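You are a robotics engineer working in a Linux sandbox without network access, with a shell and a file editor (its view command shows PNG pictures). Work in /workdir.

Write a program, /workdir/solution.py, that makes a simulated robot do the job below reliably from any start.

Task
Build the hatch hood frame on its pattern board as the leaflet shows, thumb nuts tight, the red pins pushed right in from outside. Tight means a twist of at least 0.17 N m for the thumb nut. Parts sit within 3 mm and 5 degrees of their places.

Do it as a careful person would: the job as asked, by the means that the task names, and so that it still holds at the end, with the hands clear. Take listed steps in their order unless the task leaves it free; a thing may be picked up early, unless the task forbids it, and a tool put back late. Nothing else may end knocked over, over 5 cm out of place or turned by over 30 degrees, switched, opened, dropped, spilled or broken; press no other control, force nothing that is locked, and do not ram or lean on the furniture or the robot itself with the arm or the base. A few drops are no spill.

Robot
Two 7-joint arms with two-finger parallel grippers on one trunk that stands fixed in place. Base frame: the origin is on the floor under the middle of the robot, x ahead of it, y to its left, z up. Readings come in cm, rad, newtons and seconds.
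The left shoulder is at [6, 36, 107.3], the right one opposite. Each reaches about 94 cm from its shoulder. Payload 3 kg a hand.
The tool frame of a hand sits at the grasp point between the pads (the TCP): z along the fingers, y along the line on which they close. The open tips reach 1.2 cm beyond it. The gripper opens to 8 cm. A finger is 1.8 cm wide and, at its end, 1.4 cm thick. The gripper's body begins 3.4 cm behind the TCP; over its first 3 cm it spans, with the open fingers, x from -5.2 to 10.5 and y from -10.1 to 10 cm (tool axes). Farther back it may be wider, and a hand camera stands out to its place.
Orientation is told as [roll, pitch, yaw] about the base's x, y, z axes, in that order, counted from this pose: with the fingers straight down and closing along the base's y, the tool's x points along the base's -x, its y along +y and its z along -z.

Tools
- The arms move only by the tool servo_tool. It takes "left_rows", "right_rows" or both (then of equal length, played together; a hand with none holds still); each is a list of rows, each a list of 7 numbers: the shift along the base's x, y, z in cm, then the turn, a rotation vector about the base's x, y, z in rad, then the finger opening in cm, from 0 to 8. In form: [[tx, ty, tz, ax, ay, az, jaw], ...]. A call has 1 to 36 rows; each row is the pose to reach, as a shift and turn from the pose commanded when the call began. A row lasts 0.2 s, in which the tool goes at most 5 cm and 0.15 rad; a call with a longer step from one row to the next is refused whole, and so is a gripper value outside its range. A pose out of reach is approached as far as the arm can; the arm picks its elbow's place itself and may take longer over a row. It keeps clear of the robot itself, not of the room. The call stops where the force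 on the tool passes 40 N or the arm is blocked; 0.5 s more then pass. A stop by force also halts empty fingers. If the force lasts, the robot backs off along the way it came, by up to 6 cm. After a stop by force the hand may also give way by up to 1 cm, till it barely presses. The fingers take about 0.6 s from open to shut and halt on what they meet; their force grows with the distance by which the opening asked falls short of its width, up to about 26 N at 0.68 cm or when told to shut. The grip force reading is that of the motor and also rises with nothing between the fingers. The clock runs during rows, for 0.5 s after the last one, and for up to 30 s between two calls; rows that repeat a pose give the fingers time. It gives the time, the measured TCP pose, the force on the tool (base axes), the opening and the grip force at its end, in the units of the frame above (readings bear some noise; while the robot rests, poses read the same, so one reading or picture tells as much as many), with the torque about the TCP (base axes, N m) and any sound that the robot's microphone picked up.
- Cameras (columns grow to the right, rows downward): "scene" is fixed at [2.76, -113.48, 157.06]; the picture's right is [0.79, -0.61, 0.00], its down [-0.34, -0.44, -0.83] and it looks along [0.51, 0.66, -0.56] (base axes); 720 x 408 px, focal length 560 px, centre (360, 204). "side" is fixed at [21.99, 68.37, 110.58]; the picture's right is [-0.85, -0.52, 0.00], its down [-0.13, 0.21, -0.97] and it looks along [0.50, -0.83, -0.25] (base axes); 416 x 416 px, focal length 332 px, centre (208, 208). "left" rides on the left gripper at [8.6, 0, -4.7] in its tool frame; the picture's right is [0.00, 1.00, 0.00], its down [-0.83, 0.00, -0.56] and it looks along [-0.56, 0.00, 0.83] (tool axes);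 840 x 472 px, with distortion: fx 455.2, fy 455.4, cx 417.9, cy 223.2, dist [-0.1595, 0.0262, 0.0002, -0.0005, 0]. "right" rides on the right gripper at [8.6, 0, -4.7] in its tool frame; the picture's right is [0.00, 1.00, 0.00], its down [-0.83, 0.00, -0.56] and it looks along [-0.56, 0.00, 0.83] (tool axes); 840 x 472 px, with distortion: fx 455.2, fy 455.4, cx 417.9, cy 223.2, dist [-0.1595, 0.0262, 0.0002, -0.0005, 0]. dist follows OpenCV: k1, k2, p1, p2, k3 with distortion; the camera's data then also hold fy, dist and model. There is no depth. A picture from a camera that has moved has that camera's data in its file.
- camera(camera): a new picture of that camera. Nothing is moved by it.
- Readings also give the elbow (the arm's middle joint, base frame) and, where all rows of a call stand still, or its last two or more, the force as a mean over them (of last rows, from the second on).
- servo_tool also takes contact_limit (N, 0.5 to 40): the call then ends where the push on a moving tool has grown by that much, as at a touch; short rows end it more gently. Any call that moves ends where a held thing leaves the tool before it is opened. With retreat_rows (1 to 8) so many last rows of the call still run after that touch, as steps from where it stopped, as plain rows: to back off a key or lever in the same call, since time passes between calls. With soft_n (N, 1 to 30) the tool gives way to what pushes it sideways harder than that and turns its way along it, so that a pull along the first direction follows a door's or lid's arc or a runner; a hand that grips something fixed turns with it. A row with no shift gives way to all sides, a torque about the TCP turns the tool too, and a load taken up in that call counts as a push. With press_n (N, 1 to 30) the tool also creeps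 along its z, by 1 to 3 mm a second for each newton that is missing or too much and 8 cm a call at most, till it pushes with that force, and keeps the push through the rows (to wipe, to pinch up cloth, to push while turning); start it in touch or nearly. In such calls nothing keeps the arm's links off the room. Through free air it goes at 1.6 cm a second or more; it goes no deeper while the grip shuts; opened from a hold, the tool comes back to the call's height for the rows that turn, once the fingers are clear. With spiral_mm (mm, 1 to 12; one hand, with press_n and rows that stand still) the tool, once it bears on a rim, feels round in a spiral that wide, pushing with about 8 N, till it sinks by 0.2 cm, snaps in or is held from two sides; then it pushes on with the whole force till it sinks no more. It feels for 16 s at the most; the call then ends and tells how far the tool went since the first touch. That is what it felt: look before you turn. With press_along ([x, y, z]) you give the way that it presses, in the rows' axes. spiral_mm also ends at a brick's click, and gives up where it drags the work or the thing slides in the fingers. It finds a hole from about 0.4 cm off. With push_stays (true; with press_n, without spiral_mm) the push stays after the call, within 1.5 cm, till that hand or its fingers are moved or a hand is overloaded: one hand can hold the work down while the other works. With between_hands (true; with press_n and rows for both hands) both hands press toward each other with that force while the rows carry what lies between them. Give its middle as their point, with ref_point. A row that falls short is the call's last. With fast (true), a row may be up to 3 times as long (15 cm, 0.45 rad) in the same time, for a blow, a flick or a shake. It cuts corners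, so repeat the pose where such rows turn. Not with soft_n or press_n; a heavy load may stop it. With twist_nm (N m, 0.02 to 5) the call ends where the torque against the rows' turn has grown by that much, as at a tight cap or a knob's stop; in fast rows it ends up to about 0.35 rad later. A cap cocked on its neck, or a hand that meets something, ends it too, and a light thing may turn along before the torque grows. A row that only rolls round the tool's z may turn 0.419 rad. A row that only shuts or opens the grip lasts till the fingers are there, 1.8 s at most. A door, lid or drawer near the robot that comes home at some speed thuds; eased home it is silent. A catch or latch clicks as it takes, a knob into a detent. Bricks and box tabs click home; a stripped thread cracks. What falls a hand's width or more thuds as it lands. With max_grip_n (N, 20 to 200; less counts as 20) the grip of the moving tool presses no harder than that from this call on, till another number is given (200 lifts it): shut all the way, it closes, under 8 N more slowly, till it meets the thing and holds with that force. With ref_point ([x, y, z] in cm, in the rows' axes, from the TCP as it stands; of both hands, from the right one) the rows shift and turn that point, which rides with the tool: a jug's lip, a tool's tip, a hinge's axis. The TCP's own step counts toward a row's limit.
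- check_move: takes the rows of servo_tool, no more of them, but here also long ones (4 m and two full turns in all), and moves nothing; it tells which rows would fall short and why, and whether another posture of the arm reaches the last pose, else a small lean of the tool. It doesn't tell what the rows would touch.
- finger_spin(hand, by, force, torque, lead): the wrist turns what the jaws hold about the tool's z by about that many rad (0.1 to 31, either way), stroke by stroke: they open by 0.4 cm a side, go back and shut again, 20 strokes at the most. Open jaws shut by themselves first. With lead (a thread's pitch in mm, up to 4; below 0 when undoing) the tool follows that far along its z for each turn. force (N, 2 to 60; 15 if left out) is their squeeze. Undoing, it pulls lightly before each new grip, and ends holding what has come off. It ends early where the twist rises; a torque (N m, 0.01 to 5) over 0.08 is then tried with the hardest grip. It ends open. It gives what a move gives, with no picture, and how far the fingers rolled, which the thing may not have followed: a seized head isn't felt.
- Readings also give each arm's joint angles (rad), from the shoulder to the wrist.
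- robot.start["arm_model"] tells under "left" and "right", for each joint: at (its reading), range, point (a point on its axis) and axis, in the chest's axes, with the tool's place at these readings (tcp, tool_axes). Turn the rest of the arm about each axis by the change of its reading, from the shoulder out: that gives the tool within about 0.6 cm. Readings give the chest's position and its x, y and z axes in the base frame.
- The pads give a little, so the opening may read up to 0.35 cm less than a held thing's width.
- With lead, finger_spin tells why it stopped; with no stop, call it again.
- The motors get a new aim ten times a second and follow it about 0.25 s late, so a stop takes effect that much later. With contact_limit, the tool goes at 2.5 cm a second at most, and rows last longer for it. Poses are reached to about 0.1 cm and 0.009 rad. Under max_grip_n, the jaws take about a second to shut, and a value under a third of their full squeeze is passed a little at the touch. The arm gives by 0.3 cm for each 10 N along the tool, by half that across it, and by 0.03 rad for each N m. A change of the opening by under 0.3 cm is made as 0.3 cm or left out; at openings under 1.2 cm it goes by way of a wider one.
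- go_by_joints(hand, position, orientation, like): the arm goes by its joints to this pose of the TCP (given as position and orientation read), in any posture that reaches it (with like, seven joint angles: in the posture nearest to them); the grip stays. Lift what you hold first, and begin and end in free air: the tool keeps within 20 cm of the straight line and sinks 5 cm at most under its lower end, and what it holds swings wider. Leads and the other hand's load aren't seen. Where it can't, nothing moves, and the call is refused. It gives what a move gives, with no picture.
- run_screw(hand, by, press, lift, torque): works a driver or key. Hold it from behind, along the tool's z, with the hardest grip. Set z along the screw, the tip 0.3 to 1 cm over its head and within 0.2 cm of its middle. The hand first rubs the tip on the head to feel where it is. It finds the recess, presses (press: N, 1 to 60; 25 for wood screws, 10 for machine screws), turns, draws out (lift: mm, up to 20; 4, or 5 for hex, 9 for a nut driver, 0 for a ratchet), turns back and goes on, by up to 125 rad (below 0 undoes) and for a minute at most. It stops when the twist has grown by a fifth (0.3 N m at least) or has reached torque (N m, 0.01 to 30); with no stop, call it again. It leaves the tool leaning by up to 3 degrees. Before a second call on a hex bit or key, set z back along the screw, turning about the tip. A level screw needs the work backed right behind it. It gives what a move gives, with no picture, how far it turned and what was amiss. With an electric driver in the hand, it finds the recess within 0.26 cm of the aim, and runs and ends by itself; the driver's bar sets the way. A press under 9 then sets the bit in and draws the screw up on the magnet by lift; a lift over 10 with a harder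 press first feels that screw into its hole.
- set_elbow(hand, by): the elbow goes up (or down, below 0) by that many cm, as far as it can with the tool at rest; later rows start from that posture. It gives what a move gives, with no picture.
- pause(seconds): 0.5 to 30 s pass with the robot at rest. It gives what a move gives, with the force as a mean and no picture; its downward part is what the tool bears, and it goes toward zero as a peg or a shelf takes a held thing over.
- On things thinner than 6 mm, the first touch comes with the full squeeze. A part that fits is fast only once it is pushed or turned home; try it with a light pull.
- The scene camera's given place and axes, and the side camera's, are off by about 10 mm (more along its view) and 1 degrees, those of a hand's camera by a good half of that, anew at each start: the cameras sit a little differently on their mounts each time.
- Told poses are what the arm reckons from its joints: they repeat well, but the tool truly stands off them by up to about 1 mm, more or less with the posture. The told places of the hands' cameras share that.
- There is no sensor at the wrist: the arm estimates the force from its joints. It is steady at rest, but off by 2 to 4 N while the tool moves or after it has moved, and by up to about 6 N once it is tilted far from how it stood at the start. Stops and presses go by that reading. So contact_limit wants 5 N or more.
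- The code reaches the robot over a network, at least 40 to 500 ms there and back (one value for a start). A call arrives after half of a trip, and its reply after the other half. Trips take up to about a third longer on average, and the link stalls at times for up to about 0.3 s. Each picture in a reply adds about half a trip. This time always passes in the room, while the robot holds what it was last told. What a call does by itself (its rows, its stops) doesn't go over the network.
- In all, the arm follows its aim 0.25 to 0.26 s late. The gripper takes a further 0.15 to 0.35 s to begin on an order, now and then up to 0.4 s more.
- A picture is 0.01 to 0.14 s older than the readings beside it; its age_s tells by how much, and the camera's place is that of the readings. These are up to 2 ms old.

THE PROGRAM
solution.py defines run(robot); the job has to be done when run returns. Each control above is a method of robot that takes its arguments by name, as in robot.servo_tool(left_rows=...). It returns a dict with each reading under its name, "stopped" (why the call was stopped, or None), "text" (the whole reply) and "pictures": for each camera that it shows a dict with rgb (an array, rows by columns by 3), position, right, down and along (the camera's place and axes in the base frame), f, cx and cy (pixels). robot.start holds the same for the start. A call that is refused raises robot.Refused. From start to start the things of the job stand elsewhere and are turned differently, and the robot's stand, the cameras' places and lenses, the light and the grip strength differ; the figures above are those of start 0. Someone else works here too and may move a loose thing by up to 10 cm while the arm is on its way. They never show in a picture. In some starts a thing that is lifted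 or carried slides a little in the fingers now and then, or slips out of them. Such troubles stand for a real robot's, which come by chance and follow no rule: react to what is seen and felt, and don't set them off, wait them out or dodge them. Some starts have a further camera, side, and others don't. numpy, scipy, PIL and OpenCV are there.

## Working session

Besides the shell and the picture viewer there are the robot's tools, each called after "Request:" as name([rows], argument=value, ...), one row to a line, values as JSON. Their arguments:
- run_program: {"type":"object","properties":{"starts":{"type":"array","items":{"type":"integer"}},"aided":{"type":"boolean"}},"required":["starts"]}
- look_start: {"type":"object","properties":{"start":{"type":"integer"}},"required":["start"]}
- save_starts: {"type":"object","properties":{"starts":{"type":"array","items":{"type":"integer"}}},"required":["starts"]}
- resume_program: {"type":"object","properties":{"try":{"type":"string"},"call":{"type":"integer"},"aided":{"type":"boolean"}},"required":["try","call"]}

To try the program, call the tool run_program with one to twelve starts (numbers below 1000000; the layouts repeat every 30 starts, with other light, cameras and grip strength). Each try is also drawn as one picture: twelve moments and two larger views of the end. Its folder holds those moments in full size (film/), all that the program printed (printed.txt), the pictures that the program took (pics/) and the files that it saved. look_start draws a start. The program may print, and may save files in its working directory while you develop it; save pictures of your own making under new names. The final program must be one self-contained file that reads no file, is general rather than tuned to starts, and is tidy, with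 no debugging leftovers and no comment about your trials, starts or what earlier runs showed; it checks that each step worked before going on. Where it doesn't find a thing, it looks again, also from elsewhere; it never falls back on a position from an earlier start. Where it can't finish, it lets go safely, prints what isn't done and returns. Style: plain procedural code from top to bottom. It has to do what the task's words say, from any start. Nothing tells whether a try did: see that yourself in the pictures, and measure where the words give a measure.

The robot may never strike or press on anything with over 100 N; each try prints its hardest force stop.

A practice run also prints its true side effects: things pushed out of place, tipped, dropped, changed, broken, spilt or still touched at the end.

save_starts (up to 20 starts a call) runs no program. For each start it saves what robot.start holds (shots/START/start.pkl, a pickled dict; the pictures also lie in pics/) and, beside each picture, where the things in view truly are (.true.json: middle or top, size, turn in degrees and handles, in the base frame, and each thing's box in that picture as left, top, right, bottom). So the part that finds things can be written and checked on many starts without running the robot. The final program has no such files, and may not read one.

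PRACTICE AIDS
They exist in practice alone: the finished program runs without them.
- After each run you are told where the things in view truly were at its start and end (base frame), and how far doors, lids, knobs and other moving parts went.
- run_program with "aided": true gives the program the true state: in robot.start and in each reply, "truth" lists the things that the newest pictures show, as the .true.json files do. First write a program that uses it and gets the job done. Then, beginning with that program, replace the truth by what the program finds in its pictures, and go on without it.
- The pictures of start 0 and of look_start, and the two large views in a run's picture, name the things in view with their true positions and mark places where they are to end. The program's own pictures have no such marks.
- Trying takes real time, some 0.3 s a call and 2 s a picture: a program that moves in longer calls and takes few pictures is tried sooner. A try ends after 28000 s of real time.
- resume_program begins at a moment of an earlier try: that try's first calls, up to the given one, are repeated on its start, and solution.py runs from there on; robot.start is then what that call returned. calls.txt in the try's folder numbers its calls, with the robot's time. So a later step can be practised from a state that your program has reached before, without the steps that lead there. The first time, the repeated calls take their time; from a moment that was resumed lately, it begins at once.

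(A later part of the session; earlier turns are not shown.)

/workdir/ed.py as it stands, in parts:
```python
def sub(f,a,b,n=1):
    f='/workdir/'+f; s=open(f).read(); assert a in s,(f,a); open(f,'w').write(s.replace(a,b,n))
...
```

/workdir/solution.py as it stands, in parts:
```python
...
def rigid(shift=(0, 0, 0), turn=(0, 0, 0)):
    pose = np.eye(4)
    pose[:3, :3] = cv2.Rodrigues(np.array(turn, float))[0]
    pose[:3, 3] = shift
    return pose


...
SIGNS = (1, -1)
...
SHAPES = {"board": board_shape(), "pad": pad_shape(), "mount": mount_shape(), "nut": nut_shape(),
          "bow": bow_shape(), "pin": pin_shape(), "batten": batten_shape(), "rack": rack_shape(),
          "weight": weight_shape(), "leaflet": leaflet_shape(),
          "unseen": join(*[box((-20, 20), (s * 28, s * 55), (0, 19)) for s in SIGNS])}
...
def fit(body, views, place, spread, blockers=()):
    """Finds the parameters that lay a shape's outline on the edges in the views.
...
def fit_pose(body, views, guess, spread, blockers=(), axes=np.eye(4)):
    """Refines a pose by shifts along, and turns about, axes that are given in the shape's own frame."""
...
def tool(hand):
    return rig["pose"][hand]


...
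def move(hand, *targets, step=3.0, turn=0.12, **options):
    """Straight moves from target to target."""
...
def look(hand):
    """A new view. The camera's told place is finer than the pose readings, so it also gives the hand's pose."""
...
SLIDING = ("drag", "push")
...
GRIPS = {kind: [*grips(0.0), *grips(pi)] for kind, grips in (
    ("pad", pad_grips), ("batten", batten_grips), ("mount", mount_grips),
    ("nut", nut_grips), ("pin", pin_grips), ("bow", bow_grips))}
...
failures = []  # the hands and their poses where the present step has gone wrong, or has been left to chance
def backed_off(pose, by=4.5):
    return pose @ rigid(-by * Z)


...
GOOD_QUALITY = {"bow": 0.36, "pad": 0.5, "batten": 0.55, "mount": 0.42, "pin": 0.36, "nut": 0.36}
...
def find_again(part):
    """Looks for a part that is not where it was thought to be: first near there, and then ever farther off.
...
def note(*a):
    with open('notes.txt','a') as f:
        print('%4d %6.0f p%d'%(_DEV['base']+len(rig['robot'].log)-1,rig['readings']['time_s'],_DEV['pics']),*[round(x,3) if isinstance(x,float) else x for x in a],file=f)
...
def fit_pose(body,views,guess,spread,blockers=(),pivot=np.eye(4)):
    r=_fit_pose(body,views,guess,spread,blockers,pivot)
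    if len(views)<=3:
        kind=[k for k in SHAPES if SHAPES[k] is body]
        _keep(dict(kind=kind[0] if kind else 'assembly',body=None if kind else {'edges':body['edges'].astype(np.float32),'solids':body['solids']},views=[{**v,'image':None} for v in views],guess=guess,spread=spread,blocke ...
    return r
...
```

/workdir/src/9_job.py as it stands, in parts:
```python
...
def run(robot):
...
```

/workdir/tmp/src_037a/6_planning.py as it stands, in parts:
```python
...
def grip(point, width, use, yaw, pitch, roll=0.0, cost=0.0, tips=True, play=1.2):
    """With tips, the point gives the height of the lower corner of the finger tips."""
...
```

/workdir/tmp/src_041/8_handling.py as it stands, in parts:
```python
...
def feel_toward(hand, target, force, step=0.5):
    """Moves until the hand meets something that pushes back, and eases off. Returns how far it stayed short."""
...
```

```bash
cd /workdir && wc -l src/*.py && cat src/8_handling.py
```

```text
   296 src/1_shapes.py
   287 src/2_vision.py
   110 src/3_arms.py
   226 src/4_moves.py
   318 src/5_looking.py
   389 src/6_planning.py
   186 src/7_survey.py
   308 src/8_handling.py
   265 src/9_job.py
  2385 total


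# ---------------------------------------------------------------- taking and fitting parts

def measure(part, views, axes, spread, wide_spread):
    """Refines the pose of a part, if the views show it there. A pose farther off has to fit clearly better."""
    kind, blockers = part["kind"], solids_near(part["pose"], part)
    near, far = (fit_pose(SHAPES[kind], views, part["pose"], s, blockers, axes) for s in (spread, wide_spread))
    pose, quality, count = far if far[1] > near[1] + (0.06 if far[2] > 0.5 * near[2] else 0.3) and far[2] > 30 else near
    note("measure", kind, quality, count, p6(inv(part["pose"]) @ pose), "near %.2f far %.2f" % (near[1], far[1]), "colour %.2f" % colour_share(kind, views, pose, blockers))
    if quality < LEAST_QUALITY[kind] or count < 20:
        return False
    part["pose"] = pose
    return True


def sees_resting(part, hand, grip):
    """Measures a loose part from the hand that is about to take it, or has just let it go."""
    kind, pose = part["kind"], part["pose"]
    spread = resting_spread(kind) if tilt_of(pose) < 0.01 else np.array([0.2, 0.2, 0.1, *[0.1 / RADII[kind]] * 3])
    axes = level_axes(pose, (pose @ grip["pose"])[:3, 3])
    seen = measure(part, [look(hand)], axes, spread, spread * (4, 4, 1, 1, 1, 4))
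    part["pose"] = rested(kind, part["pose"])
    return seen


def misfit(part, pose):
    """The shift and turn that take a part to the pose, leaving out a round part's turn about its own axis."""
    shift, free = pose[:3, 3] - part["pose"][:3, 3], {"nut": 2, "pin": 0}.get(part["kind"])
    return shift, turn_between(part["pose"], pose) if free is None else cross(part["pose"][:3, free], pose[:3, free])


def sits_at(part, pose, slack=1.0):
    shift, turn = misfit(part, pose)
    return np.abs(shift).max() < 0.25 * slack and norm(turn) < 0.07 * slack


def holding(hand, grip):
    width = float(reading(hand, "finger_gap"))
    return width > 0.3 if grip["use"] in ("drag", "pluck") else -0.45 < width - grip["width"] < 0.3


def let_go(hand, grip):
    """Opens the fingers and draws them back."""
    part, rig["held"][hand] = rig["held"][hand], None
    if part:
        part["pose"] = tool(hand) @ part["in_hand"]
    set_fingers(hand, grip["opening"])
    move(hand, backed_off(tool(hand)), step=1.5)


def feel_toward(hand, target, force, step=0.5):
    """Moves until the hand meets something that pushes back, and eases off. Returns how far it stayed short."""
    start, length, reached = tool(hand), max(distance(tool(hand), target), 0.01), 0.0
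    while True:
        stopped = move(hand, target, step=step, contact_limit=force)
        before, reached = reached, (read_pose(hand) - start)[:3, 3] @ unit((target - start)[:3, 3])
        there = between_poses(start, target, reached / length)
        rig["pose"][hand] = there if stopped else target
        note("feel", bool(stopped), length - reached, reading(hand, "wrist_force"))
        if not stopped or reached < before + 0.1:
            break
    if not stopped and length - reached > 0.2:
        move(hand, there)
    return length - reached


def take(part, hand, grip):
    """Grips a part where it is seen to be, and lifts it unless it is to slide."""
    kind, expected = part["kind"], part["pose"] @ grip["pose"]
    rig["opening"][hand] = grip["opening"]
    travel(hand, backed_off(expected))
    if not sees_resting(part, hand, grip):
        raise Trouble(f"the {kind} is not where it was")
    target = part["pose"] @ grip["pose"]
    moved = distance(target, expected) > 0.5
    if moved and strain(hand, target, grip["opening"], obstacles(hand), part["way"]) == np.inf:
        raise Trouble(f"the {kind} has moved")
    move(hand, backed_off(target, 3.5))
    if feel_toward(hand, target, 12, 1.0) > 0.3:
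        move(hand, backed_off(target))
        raise Trouble(f"something is in the way to the {kind}")
    set_fingers(hand, 0.0, max_grip_n=200)
    note("shut", reading(hand, "finger_gap"), reading(hand, "grasp_force"), reading(hand, "wrist_force"))
    if not holding(hand, grip):
        let_go(hand, grip)
        raise Trouble(f"the fingers missed the {kind}")
    way, rig["held"][hand] = part["way"], part
    part.update(in_hand=inv(grip["pose"]), grip=grip, taken_from=part["pose"], way=LIFTS.get(kind, 2.3) * Z)
    if grip["use"] not in SLIDING and (move(hand, shifted(target, way), step=1.0) or not holding(hand, grip)):
        raise Trouble(f"the {kind} did not come up")


def put_down(part, hand, grip, pose):
    """Slides or carries the held part to a resting place. Setting it down may undo a turn in the fingers."""
    kind, target = part["kind"], pose @ inv(part["in_hand"])
    if grip["use"] in SLIDING:
        feel_toward(hand, target, 15)
    else:
        if not reachable(hand, target) or room(hand, target, grip["opening"], clouds(part)) < -0.1:
            target = pose @ grip["pose"]
        sag = max(0.0, lowest(solids_of(kind, pose)) - lowest(solids_of(kind, target @ part["in_hand"])))
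        travel(hand, shifted(target, part["way"] + sag * Z))
        tips = lowest(robot_solids(hand, target, grip["opening"])[:6]) - lowest(solids_of(kind, pose))
        feel_toward(hand, shifted(target, -np.clip(tips - 0.1, 0, 0.2) * Z), 8)
    let_go(hand, grip)


def empty(hand):
    """Puts back what a hand still holds after a mishap, or failing that lowers it till it touches and lets go."""
    part = rig["held"][hand]
    if part and holding(hand, part["grip"]) and part["grip"]["use"] not in SLIDING:
        try:
            park(OTHER[hand])
            put_down(part, hand, part["grip"], part["taken_from"])
        except Trouble as trouble:
            print(f"The {part['kind']} can't be put back: {trouble}.")
    if rig["held"][hand]:
        if reading(hand, "finger_gap") > 0.3:
            height = lowest(solids_of(part["kind"], tool(hand) @ part["in_hand"])) - bench["top"]
            feel_toward(hand, shifted(tool(hand), -height * Z), 8, 1.0)
        let_go(hand, part["grip"])


def sees_held(part, hand, grip, afresh):
    """Finds where the held part is against the assembly, by the hand's own camera, the other hand's, or both."""
    kind, viewer = part["kind"], OTHER[hand] if grip["use"] == "watched" else hand
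    catch_up(hand)
    part["pose"], views = tool(hand) @ part["in_hand"], []
    for _ in range(2 if afresh and viewer != hand else 0):
        spots = transform(part["pose"], MATING_SPOTS[kind])
        views += filter(None, [observe(viewer, spots, (16, 22, 28, 34, 40), views, -0.3, part)])
    views = views or [look(viewer)]
    if kind == "mount" and viewer != hand:
        views.append(look(hand))
    views = [anchor(view, part["pose"][:3, 3]) for view in views]
    size = 0.2 if afresh else 0.07
    spread = [size] * 3 + ([size / 12] * 3 if kind == "bow" else [0.02, 0.04, 0.02])
    wide_spread = [0.5, size, 0.5, spread[3], 0.12, spread[5]]
    seen = holding(hand, grip) and measure(part, views, inv(part["in_hand"]), spread, wide_spread)
    part["in_hand"] = inv(tool(hand)) @ part["pose"]
    return seen


def measure_held(part, hand, grip, afresh):
    if not sees_held(part, hand, grip, afresh) and not sees_held(part, hand, grip, True):
        raise Trouble(f"the {part['kind']} has slipped")


def align(part, hand, grip, target, way):
    """Corrects and looks until the held part is at the target.

    Each correction ends along the way in, which takes up the arm's play.
    """
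    extent = {"pad": STUD_X, "batten": 11, "bow": STUD_Y}.get(part["kind"], 3)
    for attempt in range(6):
        shift, turn = misfit(part, target)
        note("align", shift, turn)
        across = norm(cross(shift, unit(way))) + extent * abs(turn @ unit(way))
        if across < 0.05 + 0.01 * attempt and norm(turn) < 0.02 and norm(shift) < 0.15:
            return
        gain = 1.0 if attempt < 2 or norm(shift) > 0.2 else 0.6
        aim = shifted(turned(tool(hand), gain * turn, part["pose"][:3, 3]), gain * shift)
        home = shifted(aim, -way)
        if not reachable(hand, home, -0.4) or room(hand, home, grip["width"], clouds(part)) < -0.35:
            raise Trouble(f"the {part['kind']} can't be fitted as it is held")
        crowded = room(hand, home, grip["width"], obstacles(hand, part)) < -1.5
        if crowded:
            park(OTHER[hand])
        move(hand, shifted(aim, 0.4 * unit(way)), aim, step=0.6)
        measure_held(part, hand, grip, crowded)


def lean_in(hand, bow, out):
    """Starts a bow in its forks with one foot first, and sweeps that foot outward till it leans on its fork.

    From there the other foot finds its fork even if the two stand a little too near together.
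    """
    start, feet = tool(hand), bow["pose"][:3, 3]
    for tilt, aside, down in ((0.035, -0.25, 0.0), (0.0, 0.45, 0.92), (0.0, 0.05, 1.35)):
        pose = shifted(turned(start, tilt * cross(Z, out), feet), aside * out - down * Z)
        if move(hand, pose, step=0.08, contact_limit=10):
            break


def push_home(part, hand, goal, attempt):
    """Pushes the held part in, and feels round for the hole in later attempts. Returns how far it stayed short."""
    kind, inward = part["kind"], -unit(goal["way"])
    start, (shift, turn) = tool(hand), misfit(part, goal["pose"])
    bottom = shifted(turned(start, turn / 2, part["pose"][:3, 3]), shift + 0.15 * inward)
    if kind == "bow" and attempt:
        lean_in(hand, part, (-1) ** attempt * goal["pose"][:3, 1])
    left = feel_toward(hand, bottom, 10, 0.4) - 0.15
    if 0.3 < left < (1.4 if kind == "bow" else 9 * attempt):
        play(hand, [tool(hand)] * 3, press_n=10, spiral_mm=3, press_along=inward.tolist())
        rig["pose"][hand] = read_pose(hand)
        left = (shift - (tool(hand) - start)[:3, 3]) @ inward
        note("spiral", left)
    if kind == "pin" and left < 1.5:
        left = feel_toward(hand, shifted(tool(hand), (left + 1.0) * inward), 30, 0.2) - 1.0
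    note("pushed", left)
    return left


def fit_in(part, hand, grip, goal):
    """Takes the held part to its goal, puts it in and lets go."""
    kind, way = part["kind"], goal["way"]
    hover = shifted(goal["pose"], way)
    if "aside" in goal:
        travel(hand, within_reach(hand, shifted(hover, goal["aside"]) @ inv(part["in_hand"])))
        measure_held(part, hand, grip, True)
    travel(hand, within_reach(hand, shifted(hover, 1.5 * Z) @ inv(part["in_hand"])))
    measure_held(part, hand, grip, True)
    for attempt in range(5):
        align(part, hand, grip, hover, way)
        start = tool(hand)
        left = push_home(part, hand, goal, attempt)
        if not holding(hand, grip):
            raise Trouble(f"the {kind} has slipped")
        slack = 2 if kind in ("nut", "pin") else 1.2
        if left < 0.3 and (not sees_held(part, hand, grip, False) or sits_at(part, goal["pose"], slack)):
            note("seated", *misfit(part, goal["pose"]))
            let_go(hand, grip)
            return
        note("not seated", left, *misfit(part, goal["pose"]))
        move(hand, shifted(tool(hand), (start - tool(hand))[:3, 3] @ unit(way) * unit(way)), step=0.6)
        measure_held(part, hand, grip, True)
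    raise Trouble(f"the {kind} did not go in")


# ---------------------------------------------------------------- thumb nuts

TIGHT, NUT_OPENING = 0.17, 3.1


def strokes(nut):
    """The hand that can make the longest clockwise sweep round the nut with the least lean, and its poses."""
    points = clouds(nut)
    options = []
    for hand, pitch in itertools.product(HANDS, (0, 0.25, -0.25, 0.35, -0.35, 0.45, -0.45)):
        sweep = []
        for yaw in np.arange(2 * pi, -2 * pi, -0.13):
            pose = rigid(nut["pose"][:3, 3]) @ make_grip((0, 0, 2.35), 0, "fit", yaw, pitch, tips=False)["pose"]
            _, wrist, span, _, _ = posture(hand, pose)
            if reachable(hand, pose, 0.3) and abs(wrist[2, 1]) < 0.45 and room(hand, pose, NUT_OPENING, points) > 0.05:
                sweep = sweep[-23 if pitch else -36:] + [pose]
                options.append((len(sweep) * (1 if pitch else 2) - 8 * abs(pitch) - 0.05 * span, hand, sweep))
            else:
                sweep = []
    _, hand, sweep = max(options, key=lambda option: option[0], default=(0, None, []))
    if len(sweep) < 6:
        raise Trouble("there is no room to turn the nut")
    return hand, sweep


def swing(hand, poses):
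    """Turns the hand round a nut through the poses, and faster where it only has to roll."""
    upright = poses[0][2, 2] < -0.999
    if play(hand, poses[::3] + poses[-1:] * 2, fast=True) if upright else play(hand, poses):
        set_fingers(hand, NUT_OPENING)
        move(hand, backed_off(tool(hand)))
        raise Trouble("the hand was stopped while it turned the nut")


def stroke(hand, poses, probing):
    """Grips the nut, turns it and lets go. Returns the gaps and twists read near the end, or all along if probing."""
    gaps, twists = [set_fingers(hand, 0.0, max_grip_n=30)], []
    for phase in np.split(np.array(poses), np.arange(2 if probing else len(poses) - 4, len(poses), 2)):
        swing(hand, list(phase))
        gaps.append(float(reading(hand, "finger_gap")))
        twists.append(float(reading(hand, "ft_torque")[2]))
    note("stroke", gaps, twists, reading(hand, "wrist_force"), reading(hand, "grasp_force"))
    set_fingers(hand, NUT_OPENING)
    return gaps, twists


def tighten(nut):
    """Turns a nut till the grip slips over its lobes, which takes about twice the twist asked for. Returns the hand.

    The twist is checked against what the arm felt while the nut ran free.
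    """
    hand, sweep = strokes(nut)
    note("strokes", hand, len(sweep), *yaw_and_lean(hand, sweep[0]), *yaw_and_lean(hand, sweep[-1]))
    middle, slips, free, hardest = len(sweep) // 2, 0, [0.0], -np.inf
    park(OTHER[hand])
    rig["opening"][hand] = NUT_OPENING
    travel(hand, backed_off(sweep[middle]))
    drift = anchor(look(hand), nut["pose"][:3, 3])["drift"]
    sweep = [shifted(pose, drift) for pose in sweep]
    if feel_toward(hand, sweep[middle], 12, 1.0) > 0.3:
        move(hand, backed_off(sweep[middle]))
        raise Trouble("the fingers did not get round the nut")
    poses, probing = sweep[:middle + 1], False
    for _ in range(int(60 / (0.13 * len(sweep))) + 10):
        swing(hand, poses[::-1])
        poses = sweep[:12] if probing else sweep
        gaps, twists = stroke(hand, poses, probing)
        slips += any(later > earlier + 0.05 for earlier, later in itertools.combinations(gaps, 2))
        probing = slips > 0 or np.ptp(gaps) > 0.08
        if slips:
            hardest = max(hardest, *twists)
        elif not probing:
            free += twists
        if slips >= 2 and hardest - np.median(free) >= TIGHT:
            move(hand, backed_off(tool(hand)))
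            return hand
    move(hand, backed_off(tool(hand)))
    raise Trouble("the nut did not come tight")
```

```bash
cd /workdir && cat src/9_job.py && cat exp/cling.py
```

```text
# ---------------------------------------------------------------- the job

PLACES = [(1, 1), (1, -1), (-1, 1), (-1, -1)]
STEPS = ([("pad", 0, -1), ("pad", 0, 1)] + [(kind, *place) for kind in ("mount", "nut") for place in PLACES]
         + [("bow", 1, 0), ("bow", -1, 0)] + [("pin", *place) for place in PLACES]
         + [("batten", 0, sy) for sy in (1, 0, -1)])


def built(kind, near):
    """The built part of this kind that is nearest to a place on the board."""
    return min((thing for thing in things if thing["kind"] == kind and thing["built"]),
               key=lambda thing: norm(thing["pose"][:3, 3] - transform(bench["board"], near)))


def fork_of(pose):
    return transform(pose, (FORK_OFFSET, 0, PLATE_THICKNESS))


def mount_pose(sx, sy, leeway):
    """A mount's pose that shares the misfit between the stud and the pad's peg.

    As far as the leeway allows, its fork is a bow's width from the one opposite.
    """
    stud = (sx * STUD_X, sy * STUD_Y, PAD_THICKNESS)
    on_stud = bench["board"] @ flat(*stud, (sx < 0) * pi)
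    pegs = transform(inv(on_stud) @ built("pad", stud)["pose"], [(s * 8.3, 0, PAD_THICKNESS) for s in SIGNS])
    peg = min(pegs - 2.5 * X, key=norm)
    forks = [fork_of(inv(on_stud) @ thing["pose"]) for thing in things if thing["kind"] == "mount" and thing["built"]]
    fork = np.clip(sum(y - 2 * STUD_Y * np.sign(y) for x, y, _ in forks if x > 0 and abs(y) > STUD_Y), -leeway, leeway)
    share = 2.5 / FORK_OFFSET
    aside = (peg[1] - share * fork) / (2 - share)
    return on_stud @ flat(peg[0] / 2, aside, 0, (fork - aside) / FORK_OFFSET)


def goals_for(kind, sx, sy):
    """The poses in which a part may fill its place, by the parts that it sits on, and the way out from there."""
    board, stud = bench["board"], (sx * STUD_X, sy * STUD_Y, PAD_THICKNESS)
    if kind == "pad":
        return [{"pose": board @ flat(0, sy * STUD_Y, 0, yaw), "way": 3.5 * Z, "aside": (0, -4.5 * sy, 1.5)}
                for yaw in (0, pi)]
    if kind == "mount":
        return [{"pose": mount_pose(sx, sy, 0.06), "way": 2.3 * Z}]
    if kind == "nut":
        return [{"pose": board @ rigid(stud) @ rigid(1.3 * Z), "way": 1.0 * Z}]
    if kind == "bow":
        left, right = (fork_of(built("mount", (sx * STUD_X, s * STUD_Y, 0))["pose"]) for s in SIGNS)
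        return [{"pose": frame((left + right) / 2, Z, s * (left - right)), "way": 3.3 * Z} for s in SIGNS]
    if kind == "pin":
        side = sx * sy
        pose = built("mount", stud)["pose"] @ flat(FORK_OFFSET, side * FORK_HALF_WIDTH, PIN_HEIGHT, -side * pi / 2)
        return [{"pose": pose @ rigid(turn=roll * X), "way": -2.9 * pose[:3, 0]} for roll in np.arange(-7, 8) / 10]
    pegs = []
    for s in SIGNS:
        bow = built("bow", (s * 11, 0, 0))["pose"]
        x, y, _ = transform(bow, (0, sy * PEG_SPACING * np.sign(bow[:3, 1] @ board[:3, 1]), BOW_HEIGHT + 1))
        pegs.append(np.array([x, y, board[2, 3] + PAD_THICKNESS + PLATE_THICKNESS + BOW_HEIGHT + 1]))
    return [{"pose": frame(np.mean(pegs, 0), Z, s * cross(Z, pegs[0] - pegs[1])), "way": 2 * Z} for s in SIGNS]


def best_move(moves):
    """The cheapest move for which there is a way, or None."""
    cheapest = sorted(moves, key=lambda option: option[0])[:25]
    return next((option[1:] for option in cheapest if has_way(*option[1:])), None)


def choose(parts, goals):
    """The next move: straight to a goal, else to a resting place, else to right a fallen part.

    Grips that keep the part under the hand's own camera come first.
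    """
    for uses, relay in itertools.product((["fit"], ["fit", "watched"]), (False, True)):
        moves = [option for part in parts for option in plan(part, goals, uses, resting_places(part) if relay else ())]
        if choice := best_move(moves):
            return choice
    fallen = [part for part in parts if tilt_of(part["pose"]) > 0.01]
    choice = best_move([option for part in fallen for option in plan_righting(part, righting_grips(part["kind"]))])
    for part, spots in itertools.product(fallen, (PINCHES["bow"], OUTER_PINCHES)):
        if not choice and part["kind"] == "bow":
            choice = best_move(plan_propping(part, spots))
    return choice


def next_move(loose, handled, goals):
    """A part that has been handled is kept to, as it may lie in the way.

    With no move left, failed ones are tried again, or room is made, or a part is got out of its corner.
    """
    if choice := choose([part for part in loose if part is handled], goals) or choose(loose, goals):
        return choice
    if len(failures) > 2:
        del failures[:-2]
        return next_move(loose, handled, goals)
    cornered = [part for part in loose if part is handled or is_cornered(part)]
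    crowded = [*(cornered or loose), {"kind": loose[0]["kind"], "pose": goals[0]["pose"]}]
    choice = best_move([option for part in crowded for option in plan_clearing(part)])
    for planner in (plan_plucking, plan_pushing) if len(failures) < 2 else (plan_pushing, plan_plucking):
        choice = choice or best_move([option for part in cornered for option in planner(part)])
    return choice


def check_built(part, viewer, pose):
    """Measures a part that has been let go, and counts it as built if it sits at the pose."""
    kind, about, views = part["kind"], pose[:3, 3], [look(viewer)]
    if kind == "bow":
        park(OTHER[viewer])
        spots = transform(pose, [(0, s * 9, z) for s in SIGNS for z in (3, 16)])
        views += filter(None, [observe(viewer, spots, (25, 31, 37), views, 0.3, part)])
    if kind in ("nut", "pin"):
        part["pose"] = pose
    spread = np.array([0.1, 0.1, 0.05, 0.03 if kind == "pin" else 0.005, 0.005, 0.02])
    seen = measure(part, [anchor(view, about) for view in views], np.eye(4), spread, spread * (4, 4, 10, 6, 6, 3))
    note("built", kind, seen, *misfit(part, pose))
    show_truth(kind)
    if not seen or not sits_at(part, pose):
        raise Trouble(f"the {kind} does not sit right")
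    if kind in ("pad", "mount"):
        offset = inv(pose) @ part["pose"]
        part["pose"] = pose @ flat(*offset[:2, 3], 0, yaw_of(offset))
    elif kind != "bow":
        part["pose"] = pose
    part["built"] = True


def true_up(sx, sy):
    """Sets a mount right by its fork before it is clamped, unless the fork stands well enough for the bow.

    The second of a pair has to match the first.
    """
    mount, tolerance = built("mount", (sx * STUD_X, sy * STUD_Y, 0)), 0.13 if sy > 0 else 0.055
    pose = mount_pose(sx, sy, 0.0 if sy > 0 else 0.2)
    pairs = [(hand, k) for hand in HANDS for k, grip in enumerate(GRIPS["mount"]) if grip["use"] in ("fit", "watched")]
    costs = usable_grips("mount", {"pose": pose, "way": 0.5 * Z}, pairs, clouds(mount))
    if not costs:
        raise Trouble("there is no room to take hold of the fork")
    hand, k = min(costs, key=costs.get)
    grip, correction = GRIPS["mount"][k], np.zeros(3)
    park(OTHER[hand])
    rig["opening"][hand] = grip["opening"]
    travel(hand, backed_off(pose @ grip["pose"]))
    for attempt in range(6):
        view = anchor(look(hand), pose[:3, 3], mount)
        if not measure(mount, [view], rigid(FORK_OFFSET * X), [0.05, 0.08, 0, 0, 0, 0.02], [0.1, 0.3, 0, 0, 0, 0.06]):
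            raise Trouble("the mount was not seen")
        error = (fork_of(pose) - fork_of(mount["pose"])) @ pose[:3, 1]
        note("fork", sx, sy, hand, error, p6(inv(pose) @ mount["pose"]))
        if abs(error) < tolerance:
            return
        correction += 0.7 * error * pose[:3, 1] if attempt else view["drift"]
        if feel_toward(hand, shifted(pose @ grip["pose"], correction), 12, 1.0) < 0.3:
            set_fingers(hand, 0.0, max_grip_n=200)
        let_go(hand, grip)
    raise Trouble("the fork does not stay where it is set")


def finish(part, viewer, goal):
    """Tightens a part that has been put in if it is a nut, and checks it."""
    pose = goal["pose"]
    if part["kind"] == "nut":
        pose = part["pose"] = shifted(pose, -0.8 * Z)
        viewer = tighten(part)
    check_built(part, viewer, pose)


def carry_out(part, hand, grip, goal):
    """Takes a part to its goal, or to a stop on the way there."""
    part["hints"] = [part["pose"], goal["pose"]]
    park(OTHER[hand])
    take(part, hand, grip)
    if "final" in goal:
        fit_in(part, hand, grip, goal)
        finish(part, OTHER[hand] if part["kind"] == "bow" else hand, goal)
    else:
        put_down(part, hand, grip, goal["pose"])
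        if grip["use"] in ("right", "pluck", "push") or not sees_resting(part, hand, grip):
            failures.append((hand, part["taken_from"] @ grip["pose"]))
            find_again(part)


def recover(part, goal, may_stay):
    """After a mishap, frees the hands and finds the part. If it is at its final place, it is finished there."""
    for hand in HANDS:
        empty(hand)
    viewer = find_again(part)
    (shift, turn), way = misfit(part, goal["pose"]), unit(goal["way"])
    if "final" in goal and norm(cross(shift, way)) < 0.45 and norm(turn) < 0.2 and -2.2 < shift @ way < 1.2:
        if part["kind"] == "nut" or may_stay and abs(shift @ way) < 0.35:
            finish(part, viewer, goal)
        elif part["kind"] == "pin":
            part.update(pose=shifted(goal["pose"], -(shift @ way) * way), way=goal["way"])


def tolerate(action, *arguments):
    """Does something without which the rest can still go on."""
    try:
        action(*arguments)
    except Trouble as trouble:
        print(f"Going on, although {trouble}.")
        note("TROUBLE tolerated", trouble)


def build(kind, sx, sy):
    """Fills one place of the frame."""
    loose = [thing for thing in things if thing["kind"] == kind and not thing["built"]]
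    goals, part, mishaps = [{**goal, "final": True} for goal in goals_for(kind, sx, sy)], None, 0
    failures.clear()
    for _ in range(20):
        try:
            if mishaps:
                recover(part, target, mishaps == 1)
                mishaps = 0
            elif choice := next_move(loose, part, goals):
                part, hand, grip, target = choice
                poses = [place["pose"] @ grip["pose"] for place in (part, target)]
                if kind == "nut" and "final" in target:
                    tolerate(true_up, sx, sy)
                note("=====plan", kind, sx, sy, hand, grip["use"], p6(grip["pose"]), "from", p6(part["pose"]), "to", p6(target["pose"]), "final" in target)
                carry_out(part, hand, grip, target)
            else:
                break
        except Trouble as trouble:
            print(f"Trying again, as {trouble}.")
            note("TROUBLE", trouble)
            show_truth(kind)
            save_state("t%d" % rig["readings"]["time_s"])
            if not mishaps:
                failures.append((hand, min(poses, key=lambda pose: distance(pose, tool(hand)))))
            mishaps += 1
        if part["built"]:
            return
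        if mishaps > 3:
            break
    raise Trouble(f"no way was found to fit a {kind}")


def withdraw():
    """Sets down what is held and takes the hands clear."""
    for action, hand in itertools.product((empty, park), HANDS):
        tolerate(action, hand)


def run(robot):
    rig.update(robot=robot, readings=dict(robot.start), view={}, opening=dict.fromkeys(HANDS, 8.0),
               held=dict.fromkeys(HANDS), trail=dict.fromkeys(HANDS, ()), bias=dict.fromkeys(HANDS, np.zeros(3)),
               camera_error=dict.fromkeys(HANDS, np.eye(4)), camera_offsets={hand: [] for hand in HANDS})
    rig["pose"] = {hand: read_pose(hand) for hand in HANDS}
    things.clear()
    done = 0
    try:
        survey()
        save_state("s0")
        for step in STEPS:
            build(*step)
            done += 1
            save_state("s%d" % done)
        print("The frame is built.")
    except Exception as error:
        note("CRASH", __import__("traceback").format_exc())
        save_state("crash")
        left = [kind for kind, _, _ in STEPS[done:]]
        listed = ", ".join(f"{left.count(kind)} x {kind}" for kind in dict.fromkeys(left))
        print(f"Stopped, as {error}. Not fitted: {listed}")
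    if things:
        withdraw()
def dev_run(robot):
    rig.update(robot=robot, readings=dict(robot.start), view={}, opening={'right':3.08,'left':4.8},
               held=dict.fromkeys(HANDS), trail=dict.fromkeys(HANDS, ()), bias=dict.fromkeys(HANDS, np.zeros(3)),
               camera_error=dict.fromkeys(HANDS, np.eye(4)), camera_offsets={hand: [] for hand in HANDS})
    rig["pose"] = {hand: read_pose(hand) for hand in HANDS}
    h='right'
    def up(tag):
        move(h,top,step=1.5); r=command('camera',camera=h)
        t=[t['centre'] for t in r['truth'] if t['name'].endswith('mount') and t['centre'][1]>0]
        note(tag,reading(h,'position'),reading(h,'finger_gap'),t); return t and t[0][2]>77.5
    top=tool(h)
    def a():
        feel_toward(h,backed_off(top,-4.4),8,1.0); set_fingers(h,0.0,max_grip_n=200); note('gap',reading(h,'finger_gap')); set_fingers(h,3.08)
    def b():
        feel_toward(h,backed_off(top,-4.3),8,1.0); feel_toward(h,backed_off(top,-5.3),12,0.2); set_fingers(h,4.3); note('f',reading(h,'wrist_force')); move(h,top,step=1.5); set_fingers(h,3.08)
    def c():
        feel_toward(h,backed_off(top,-4.3),8,1.0); feel_toward(h,backed_off(top,-5.6),25,0.2); set_fingers(h,4.3); note('f',reading(h,'wrist_force')); move(h,top,step=1.5); set_fingers(h,3.08)
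    def d():
        feel_toward(h,backed_off(top,-4.3),8,1.0); feel_toward(h,backed_off(top,-5.3),12,0.2); p=tool(h)
        for s in (1,-1,0): move(h,p@rigid(turn=0.2*s*X),turn=0.05,contact_limit=20); note('f',reading(h,'wrist_force'))
    for f in (a,b,c,d):
        f()
        if not up(f.__name__): break
    robot.save()
```

```bash
cd /workdir && sed -n 1,226p src/4_moves.py | grep -n "def \|BACK" ; grep -n "def move" -A32 src/4_moves.py; grep -n "def backed_off" -A6 src/*.py; grep -n "def fit_pose" -A40 src/2_vision.py; grep -n "def find_again" -A50 src/7_survey.py; grep -n "GOOD_QUALITY\b\|LEAST_QUALITY =" src/*.py | head; cat runs/043_start71/notes.txt 2>/dev/null | tail -20; ls runs | tail -5
```

```text
13:def reading(hand, name):
17:def read_pose(hand):
22:def tool(hand):
26:def command(name, **arguments):
35:def catch_up(hand):
41:def play(hand, poses, **options):
57:def move(hand, *targets, step=3.0, turn=0.12, **options):
66:def set_fingers(hand, opening, **options):
78:def robot_solids(hand, pose, opening):
82:def clouds(left_out=None):
87:def round_arm(hand, pose, opening, loaded):
93:def obstacles(hand, left_out=None):
98:def room(hand, pose, opening, points, load=()):
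107:def within_reach(hand, pose):
113:def route(hand, start, goal, opening, points, load=(), fussy=True, low=False):
122:    def tightness(pose):
132:    def cost_of(way, limit):
139:    def at_height(pose, height):
142:    def exits(pose):
163:def follow_route(hand, goal):
184:def is_wound(hand):
190:def unwind(hand):
204:def travel(hand, goal):
220:def parking_pose(hand):
224:def park(hand):
57:def move(hand, *targets, step=3.0, turn=0.12, **options):
58-    """Straight moves from target to target."""
59-    poses = [tool(hand)]
60-    for target in targets:
61-        if not np.allclose(poses[-1], target):
62-            poses += between(hand, poses[-1], target, step, turn)
63-    return play(hand, poses[1:] + poses[-1:], **options)
64-
65-
66-def set_fingers(hand, opening, **options):
67-    rig["opening"][hand] = opening
68-    play(hand, [tool(hand)] * 3, **options)
69-    return float(reading(hand, "finger_gap"))
70-
71-
72-# ---------------------------------------------------------------- keeping clear
73-
74-things = []  # what stands on the bench: kind, pose, and whether it has been built in
75-bench = {}  # the height of the top, and the board
76-
77-
78-def robot_solids(hand, pose, opening):
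79-    return [(pose @ at, half, is_round) for at, half, is_round in finger_solids(opening)] + arm_solids(hand, pose)
80-
81-
82-def clouds(left_out=None):
83-    """Points on all things but one."""
84-    return np.vstack([transform(thing["pose"], CLOUDS[thing["kind"]]) for thing in things if thing is not left_out])
85-
86-
87-def round_arm(hand, pose, opening, loaded):
88-    """Points well round an arm, also where it will lower its load."""
89-    arms = [robot_solids(hand, shifted(pose, -down * Z), opening) for down in ((0, 4) if loaded else (0,))]
src/6_planning.py:123:def backed_off(pose, by=4.5):
src/6_planning.py-124-    return pose @ rigid(-by * Z)
src/6_planning.py-125-
src/6_planning.py-126-
src/6_planning.py-127-def strain(hand, pose, opening, points, way):
src/6_planning.py-128-    """The cost of having the open hand at this pose and shifting it by way; infinite if it can't, or keeps failing."""
src/6_planning.py-129-    alike = sum(hand == other and distance(pose, there) < 3 and norm(turn_between(pose, there)) < 0.25
182:def fit_pose(body, views, guess, spread, blockers=(), axes=np.eye(4)):
183-    """Refines a pose by shifts along, and turns about, axes that are given in the shape's own frame."""
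184-    free = np.flatnonzero(spread)
185-
186-    def pose_for(values):
187-        change = np.zeros(6)
188-        change[free] = values
189-        return guess @ axes @ rigid(change[:3], change[3:]) @ inv(axes)
190-
191-    values, quality, count = fit(body, views, lambda v: [pose_for(v)] * len(views), np.array(spread)[free], blockers)
192-    return pose_for(values), quality, count
193-
194-
195-# ---------------------------------------------------------------- searching the bench
196-
197-def edge_map(views, area, height, scale):
198-    """The edges that the views agree on at one height, seen from above, by their doubled angle."""
199-    xs, ys = (np.arange(low + 1.5 / scale, high, 4 / scale) for low, high in area)
200-    grid = np.stack(np.meshgrid(xs, ys, [height], indexing="ij"), -1)[:, :, 0]
201-    total = np.zeros((4 * len(xs), 4 * len(ys), 3), np.float32)
202-    for view in views:
203-        points = transform(inv(view["eye"]), grid)
204-        usable = in_picture(view, points)
205-        usable[usable] = ~hidden(grid[usable], view["eye"][:3, 3], view["arms"], 0.3)
206-        j, i, columns, rows = cv2.boundingRect(usable.astype(np.uint8))
207-        if min(columns, rows) > 2:
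208-            coarse = np.dstack([project(view, points), usable * np.minimum(1, (40 / norm(points, axis=2)) ** 3)])
209-            fine = cv2.resize(coarse[i:i + rows, j:j + columns].astype(np.float32), None, fx=4, fy=4)
210-            weight = cv2.erode(fine[..., 2], np.ones((5, 5)), borderValue=0) * heeded(view, fine[..., :2])
211-            image = sample(smoothed(view), fine[..., :2])
212-            gx, gy = (cv2.Scharr(image, -1, dx, 1 - dx, scale=1 / 32) for dx in (0, 1))
213-            xx, yy, xy = (cv2.transform(a * b, np.ones((1, 3)) / 3) for a, b in ((gx, gx), (gy, gy), (gx, gy)))
214-            scaled = weight / (xx + yy + 60)
215-            edges = np.dstack([(xx - yy) * scaled, 2 * xy * scaled, weight])
216-            total[4 * i:4 * (i + rows), 4 * j:4 * (j + columns)] += edges
217-    return total[..., :2] / np.maximum(total[..., 2:], 0.5)
218-
219-
220-def search(body, views, area, base, yaws, count, scale=7):
221-    """The likeliest poses of a shape that rests at height base, with their scores."""
222-    points, tangents = outline(body, 1000 * Z)
162:def find_again(part):
163-    """Looks for a part that is not where it was thought to be: first near there, and then ever farther off.
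164-
165-    What is found has to bear a closer look. Returns the hand that took that look.
166-    """
167-    kind, radius, last, views = part["kind"], RADII[part["kind"]], part["pose"], []
168-    spot = middle_of(kind, last) * (1, 1, 0) + (bench["top"] + 3.5) * Z
169-    for size, demand in ((12, 1.0), (22, 0.9), (99, 0.8)):
170-        square = [spot + 0.4 * (size + radius) * np.array([sx, sy, 0]) for sx, sy in CORNERS]
171-        wide = views_round(square, (25, 31, 37, 42), views, part) if size < 99 else look_over_bench()
172-        views += [anchor(view, spot) for view in wide]
173-        quality, pose = likeliest_pose(part, views, bench_area(spot, size + radius))
174-        if quality > 0.7 * LEAST_QUALITY[kind]:
175-            part["pose"] = pose
176-            spots = transform(pose, CLOUDS[kind][np.linspace(0, len(CLOUDS[kind]) - 1, 12).astype(int)])
177-            close = views_round(spots, 15 + radius + np.array([0, 5, 10, 16]), [], part)
178-            views += [anchor(view, pose[:3, 3]) for view in close]
179-            quality, pose = likeliest_pose(part, views, bench_area(middle_of(kind, pose), radius + 3))
180-            note("found", kind, quality, p6(pose if quality else np.eye(4)))
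181-            if close and quality > demand * GOOD_QUALITY[kind]:
182-                part["pose"] = tidied(kind, pose)
183-                check_neighbours(part, views)
184-                return close[-1]["hand"]
185-            part["pose"] = last
186-    raise Trouble(f"a {kind} was lost")
src/5_looking.py:302:        if len(found) >= count * (1 if any(quality > GOOD_QUALITY[kind] for _, quality, _ in found) else 5):
src/7_survey.py:6:LEAST_QUALITY = {"board": 0.35, "rack": 0.3, "weight": 0.2,
src/7_survey.py:8:GOOD_QUALITY = {"bow": 0.36, "pad": 0.5, "batten": 0.55, "mount": 0.42, "pin": 0.36, "nut": 0.36}
src/7_survey.py:154:            if quality < GOOD_QUALITY[kind]:
src/7_survey.py:158:            if quality > GOOD_QUALITY[kind]:
src/7_survey.py:181:            if close and quality > demand * GOOD_QUALITY[kind]:
   5    291 p1 a [54.85 12.07 80.28] 3.11 [[57.3, 12.7, 79.9]]
   6    294 p1 feel False 0.01 [-1.1  1.2  0. ]
   7    294 p1 !! servo_tool stopped in row 6 (right hand): the force on the tool changed by as much as was asked; the commanded pose now l []
   7    296 p1 feel True 1.0 [0.5 1.2 1.5]
   8    298 p1 f [-0.7  1.3  0.8]
  12    302 p2 b [54.87 12.07 80.25] 3.11 [[57.3, 12.7, 79.9]]
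  13    305 p2 feel False 0.0 [ 0.8  1.3 -1.5]
  14    307 p2 feel False 1.309 [-3.7 -1.3 20.4]
  16    310 p2 f [ 0.3  1.7 -1.7]
  20    314 p3 c [54.84 12.09 80.21] 3.11 [[57.3, 12.7, 79.8]]
  21    316 p3 feel False -0.01 [ 0.6  0.9 -0.1]
  22    316 p3 !! servo_tool stopped in row 7 (right hand): the force on the tool changed by as much as was asked; the commanded pose now l []
  22    319 p3 feel True 0.769 [ 0.8  2.3 -0.4]
  23    319 p3 !! servo_tool stopped in row 4 (right hand): the force on the tool changed by as much as was asked; the commanded pose now l []
  23    321 p3 feel True 0.699 [ 0.7  0.2 -0.2]
  24    322 p3 f [0.2 1.  0.5]
  25    325 p3 f [0.9 1.8 4.7]
  26    327 p3 f [ 1.4 -1.3  1.1]
  28    329 p4 d [54.85 12.14 80.31] 3.11 [[57.4, 12.6, 75.6]]
  28    329 p4 cpu {'OPENBLAS_NUM_THREADS': '1', 'OMP_NUM_THREADS': '1'} 2 0.905 MB 103
041_start72
041_start73
041_start74
042_start71
043_start71
```

```bash
cd /workdir && export OMP_NUM_THREADS=1 OPENBLAS_NUM_THREADS=1 && cat > tmp/e1.py <<'EOF'
from ed import *
sub('src/8_handling.py','''def empty(hand):
''','''def clings(part, hand):
    """Whether a part that has been let go has come up with one of the open fingers."""
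    kind, views, spread = part["kind"], [look(hand)], [0.15, 0.5, 0.15, 0.05, 0.05, 0.05]
    guesses = [tool(hand) @ rigid(0.5 * side * Y) @ part["in_hand"] for side in SIGNS]
    fits = [fit_pose(SHAPES[kind], views, guess, spread, (), inv(part["in_hand"])) for guess in guesses]
    note("clings", [fit[1:] for fit in fits])
    return any(quality > GOOD_QUALITY[kind] and count > 40 for _, quality, count in fits)


def shake_off(part, hand):
    """Presses a part that clings to a finger back onto the bench, and rocks the hand to free it."""
    above = tool(hand)
    for _ in range(3):
        if not clings(part, hand):
            return
        feel_toward(hand, backed_off(above, -4.3), 8, 1.0)
        feel_toward(hand, backed_off(above, -5.3), 12, 0.2)
        low = tool(hand)
        for side in (1, -1, 0):
            move(hand, low @ rigid(turn=0.2 * side * X), turn=0.05, contact_limit=20)
        move(hand, above, step=1.5)


def empty(hand):
''')
sub('src/9_job.py','''            failures.append((hand, part["taken_from"] @ grip["pose"]))
            find_again(part)
''','''            failures.append((hand, part["taken_from"] @ grip["pose"]))
            if grip["use"] not in SLIDING:
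                shake_off(part, hand)
            find_again(part)
''')
EOF
PYTHONPATH=. python tmp/e1.py; grep -n "^SLIDING\|^X, Y, Z\|^SIGNS" src/*.py; head -12 runs/042_start71/notes.txt | cut -c1-220; ls runs/042_start71; python - <<'EOF'
import subprocess,sys
subprocess.run([sys.executable,'build.py'])
import solution as s, numpy as np
np.set_printoptions(precision=2,suppress=True)
for k,g in enumerate(s.GRIPS['mount']):
    if abs(g['opening']-3.08)<0.02: print(k,g['use'],g['pose'][:3,3],g['pose'][:3,2],g['pose'][:3,0])
EOF
```

```text
src/1_shapes.py:16:X, Y, Z = np.eye(3)
src/1_shapes.py:181:SIGNS = (1, -1)
src/6_planning.py:9:SLIDING = ("drag", "push")
   1    284 p1 start [54.87 12.06 80.32] 3.11 0.53 306 [-0.299 -0.43   0.15   0.001 -0.018 -0.009]
   2    287 p1 feel False 0.2 [-0.7  0.5  3.5]
   3    287 p2 down [54.85 12.14 76.02] 3.11 0.48 290 [-0.217 -0.415 -0.005  0.003 -0.055 -0.008]
   5    289 p3 wide [54.92 12.15 76.03] 4.59 0.24 313 [-0.406 -0.537  0.012  0.005  0.012 -0.056]
   7    291 p4 up1 [54.86 11.98 80.17] 4.59 0.3 314 [ 0.128 -0.133 -0.164  0.001 -0.029  0.049]
   7    291 p4 cpu {'OPENBLAS_NUM_THREADS': '1', 'OMP_NUM_THREADS': '1'} 2 2.144 MB 128
calls.txt
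film
film.png
fits.pkl
log.pkl
notes.txt
pics
printed.txt
solution.py
2381 lines
0 watched [4.91 0.   2.38] [ 0.48  0.   -0.88] [-0.88  0.   -0.48]
1 fit [4.97 0.   2.36] [ 0.39  0.   -0.92] [-0.92  0.   -0.39]
2 fit [5.02 0.   2.31] [ 0.3   0.   -0.96] [-0.96  0.   -0.3 ]
3 fit [5.08 0.   2.25] [ 0.2   0.   -0.98] [-0.98  0.   -0.2 ]
4 fit [5.14 0.   2.18] [ 0.1  0.  -1. ] [-1.   0.  -0.1]
5 fit [5.2 0.  2.1] [ 0.  0. -1.] [-1.  0. -0.]
6 fit [5.26 0.   2.18] [-0.1  0.  -1. ] [-1.   0.   0.1]
7 fit [5.32 0.   2.25] [-0.2   0.   -0.98] [-0.98  0.    0.2 ]
8 fit [5.38 0.   2.31] [-0.3   0.   -0.96] [-0.96  0.    0.3 ]
9 fit [5.43 0.   2.36] [-0.39  0.   -0.92] [-0.92  0.    0.39]
10 fit [5.49 0.   2.38] [-0.48  0.   -0.88] [-0.88  0.    0.48]
11 fit [5.54 0.   2.4 ] [-0.56  0.   -0.83] [-0.83  0.    0.56]
12 fit [5.59 0.   2.4 ] [-0.64  0.   -0.76] [-0.76  0.    0.64]
13 fit [5.63 0.   2.38] [-0.72  0.   -0.7 ] [-0.7   0.    0.72]
14 fit [5.67 0.   2.35] [-0.78  0.   -0.62] [-0.62  0.    0.78]
72 watched [ 5.49 -0.    2.38] [-0.48  0.   -0.88] [ 0.88 -0.   -0.48]
73 watched [ 5.43 -0.    2.36] [-0.39  0.   -0.92] [ 0.92 -0.   -0.39]
74 watched [ 5.38 -0.    2.31] [-0.3   0.   -0.96] [ 0.96 -0.   -0.3 ]
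75 watched [ 5.32 -0.    2.25] [-0.2   0.   -0.98] [ 0.98 -0.   -0.2 ]
76 watched [ 5.26 -0.    2.18] [-0.1  0.  -1. ] [ 1.  -0.  -0.1]
77 watched [ 5.2 -0.   2.1] [-0.  0. -1.] [ 1. -0. -0.]
78 watched [5.14 0.   2.18] [ 0.1 -0.  -1. ] [ 1.  -0.   0.1]
79 watched [5.08 0.   2.25] [ 0.2  -0.   -0.98] [ 0.98 -0.    0.2 ]
80 watched [5.02 0.   2.31] [ 0.3  -0.   -0.96] [ 0.96 -0.    0.3 ]
81 watched [4.97 0.   2.36] [ 0.39 -0.   -0.92] [ 0.92 -0.    0.39]
82 watched [4.91 0.   2.38] [ 0.48 -0.   -0.88] [ 0.88 -0.    0.48]
83 watched [4.86 0.   2.4 ] [ 0.56 -0.   -0.83] [ 0.83 -0.    0.56]
84 watched [4.81 0.   2.4 ] [ 0.64 -0.   -0.76] [ 0.76 -0.    0.64]
85 watched [4.77 0.   2.38] [ 0.72 -0.   -0.7 ] [ 0.7  -0.    0.72]
86 watched [4.73 0.   2.35] [ 0.78 -0.   -0.62] [ 0.62 -0.    0.78]
```

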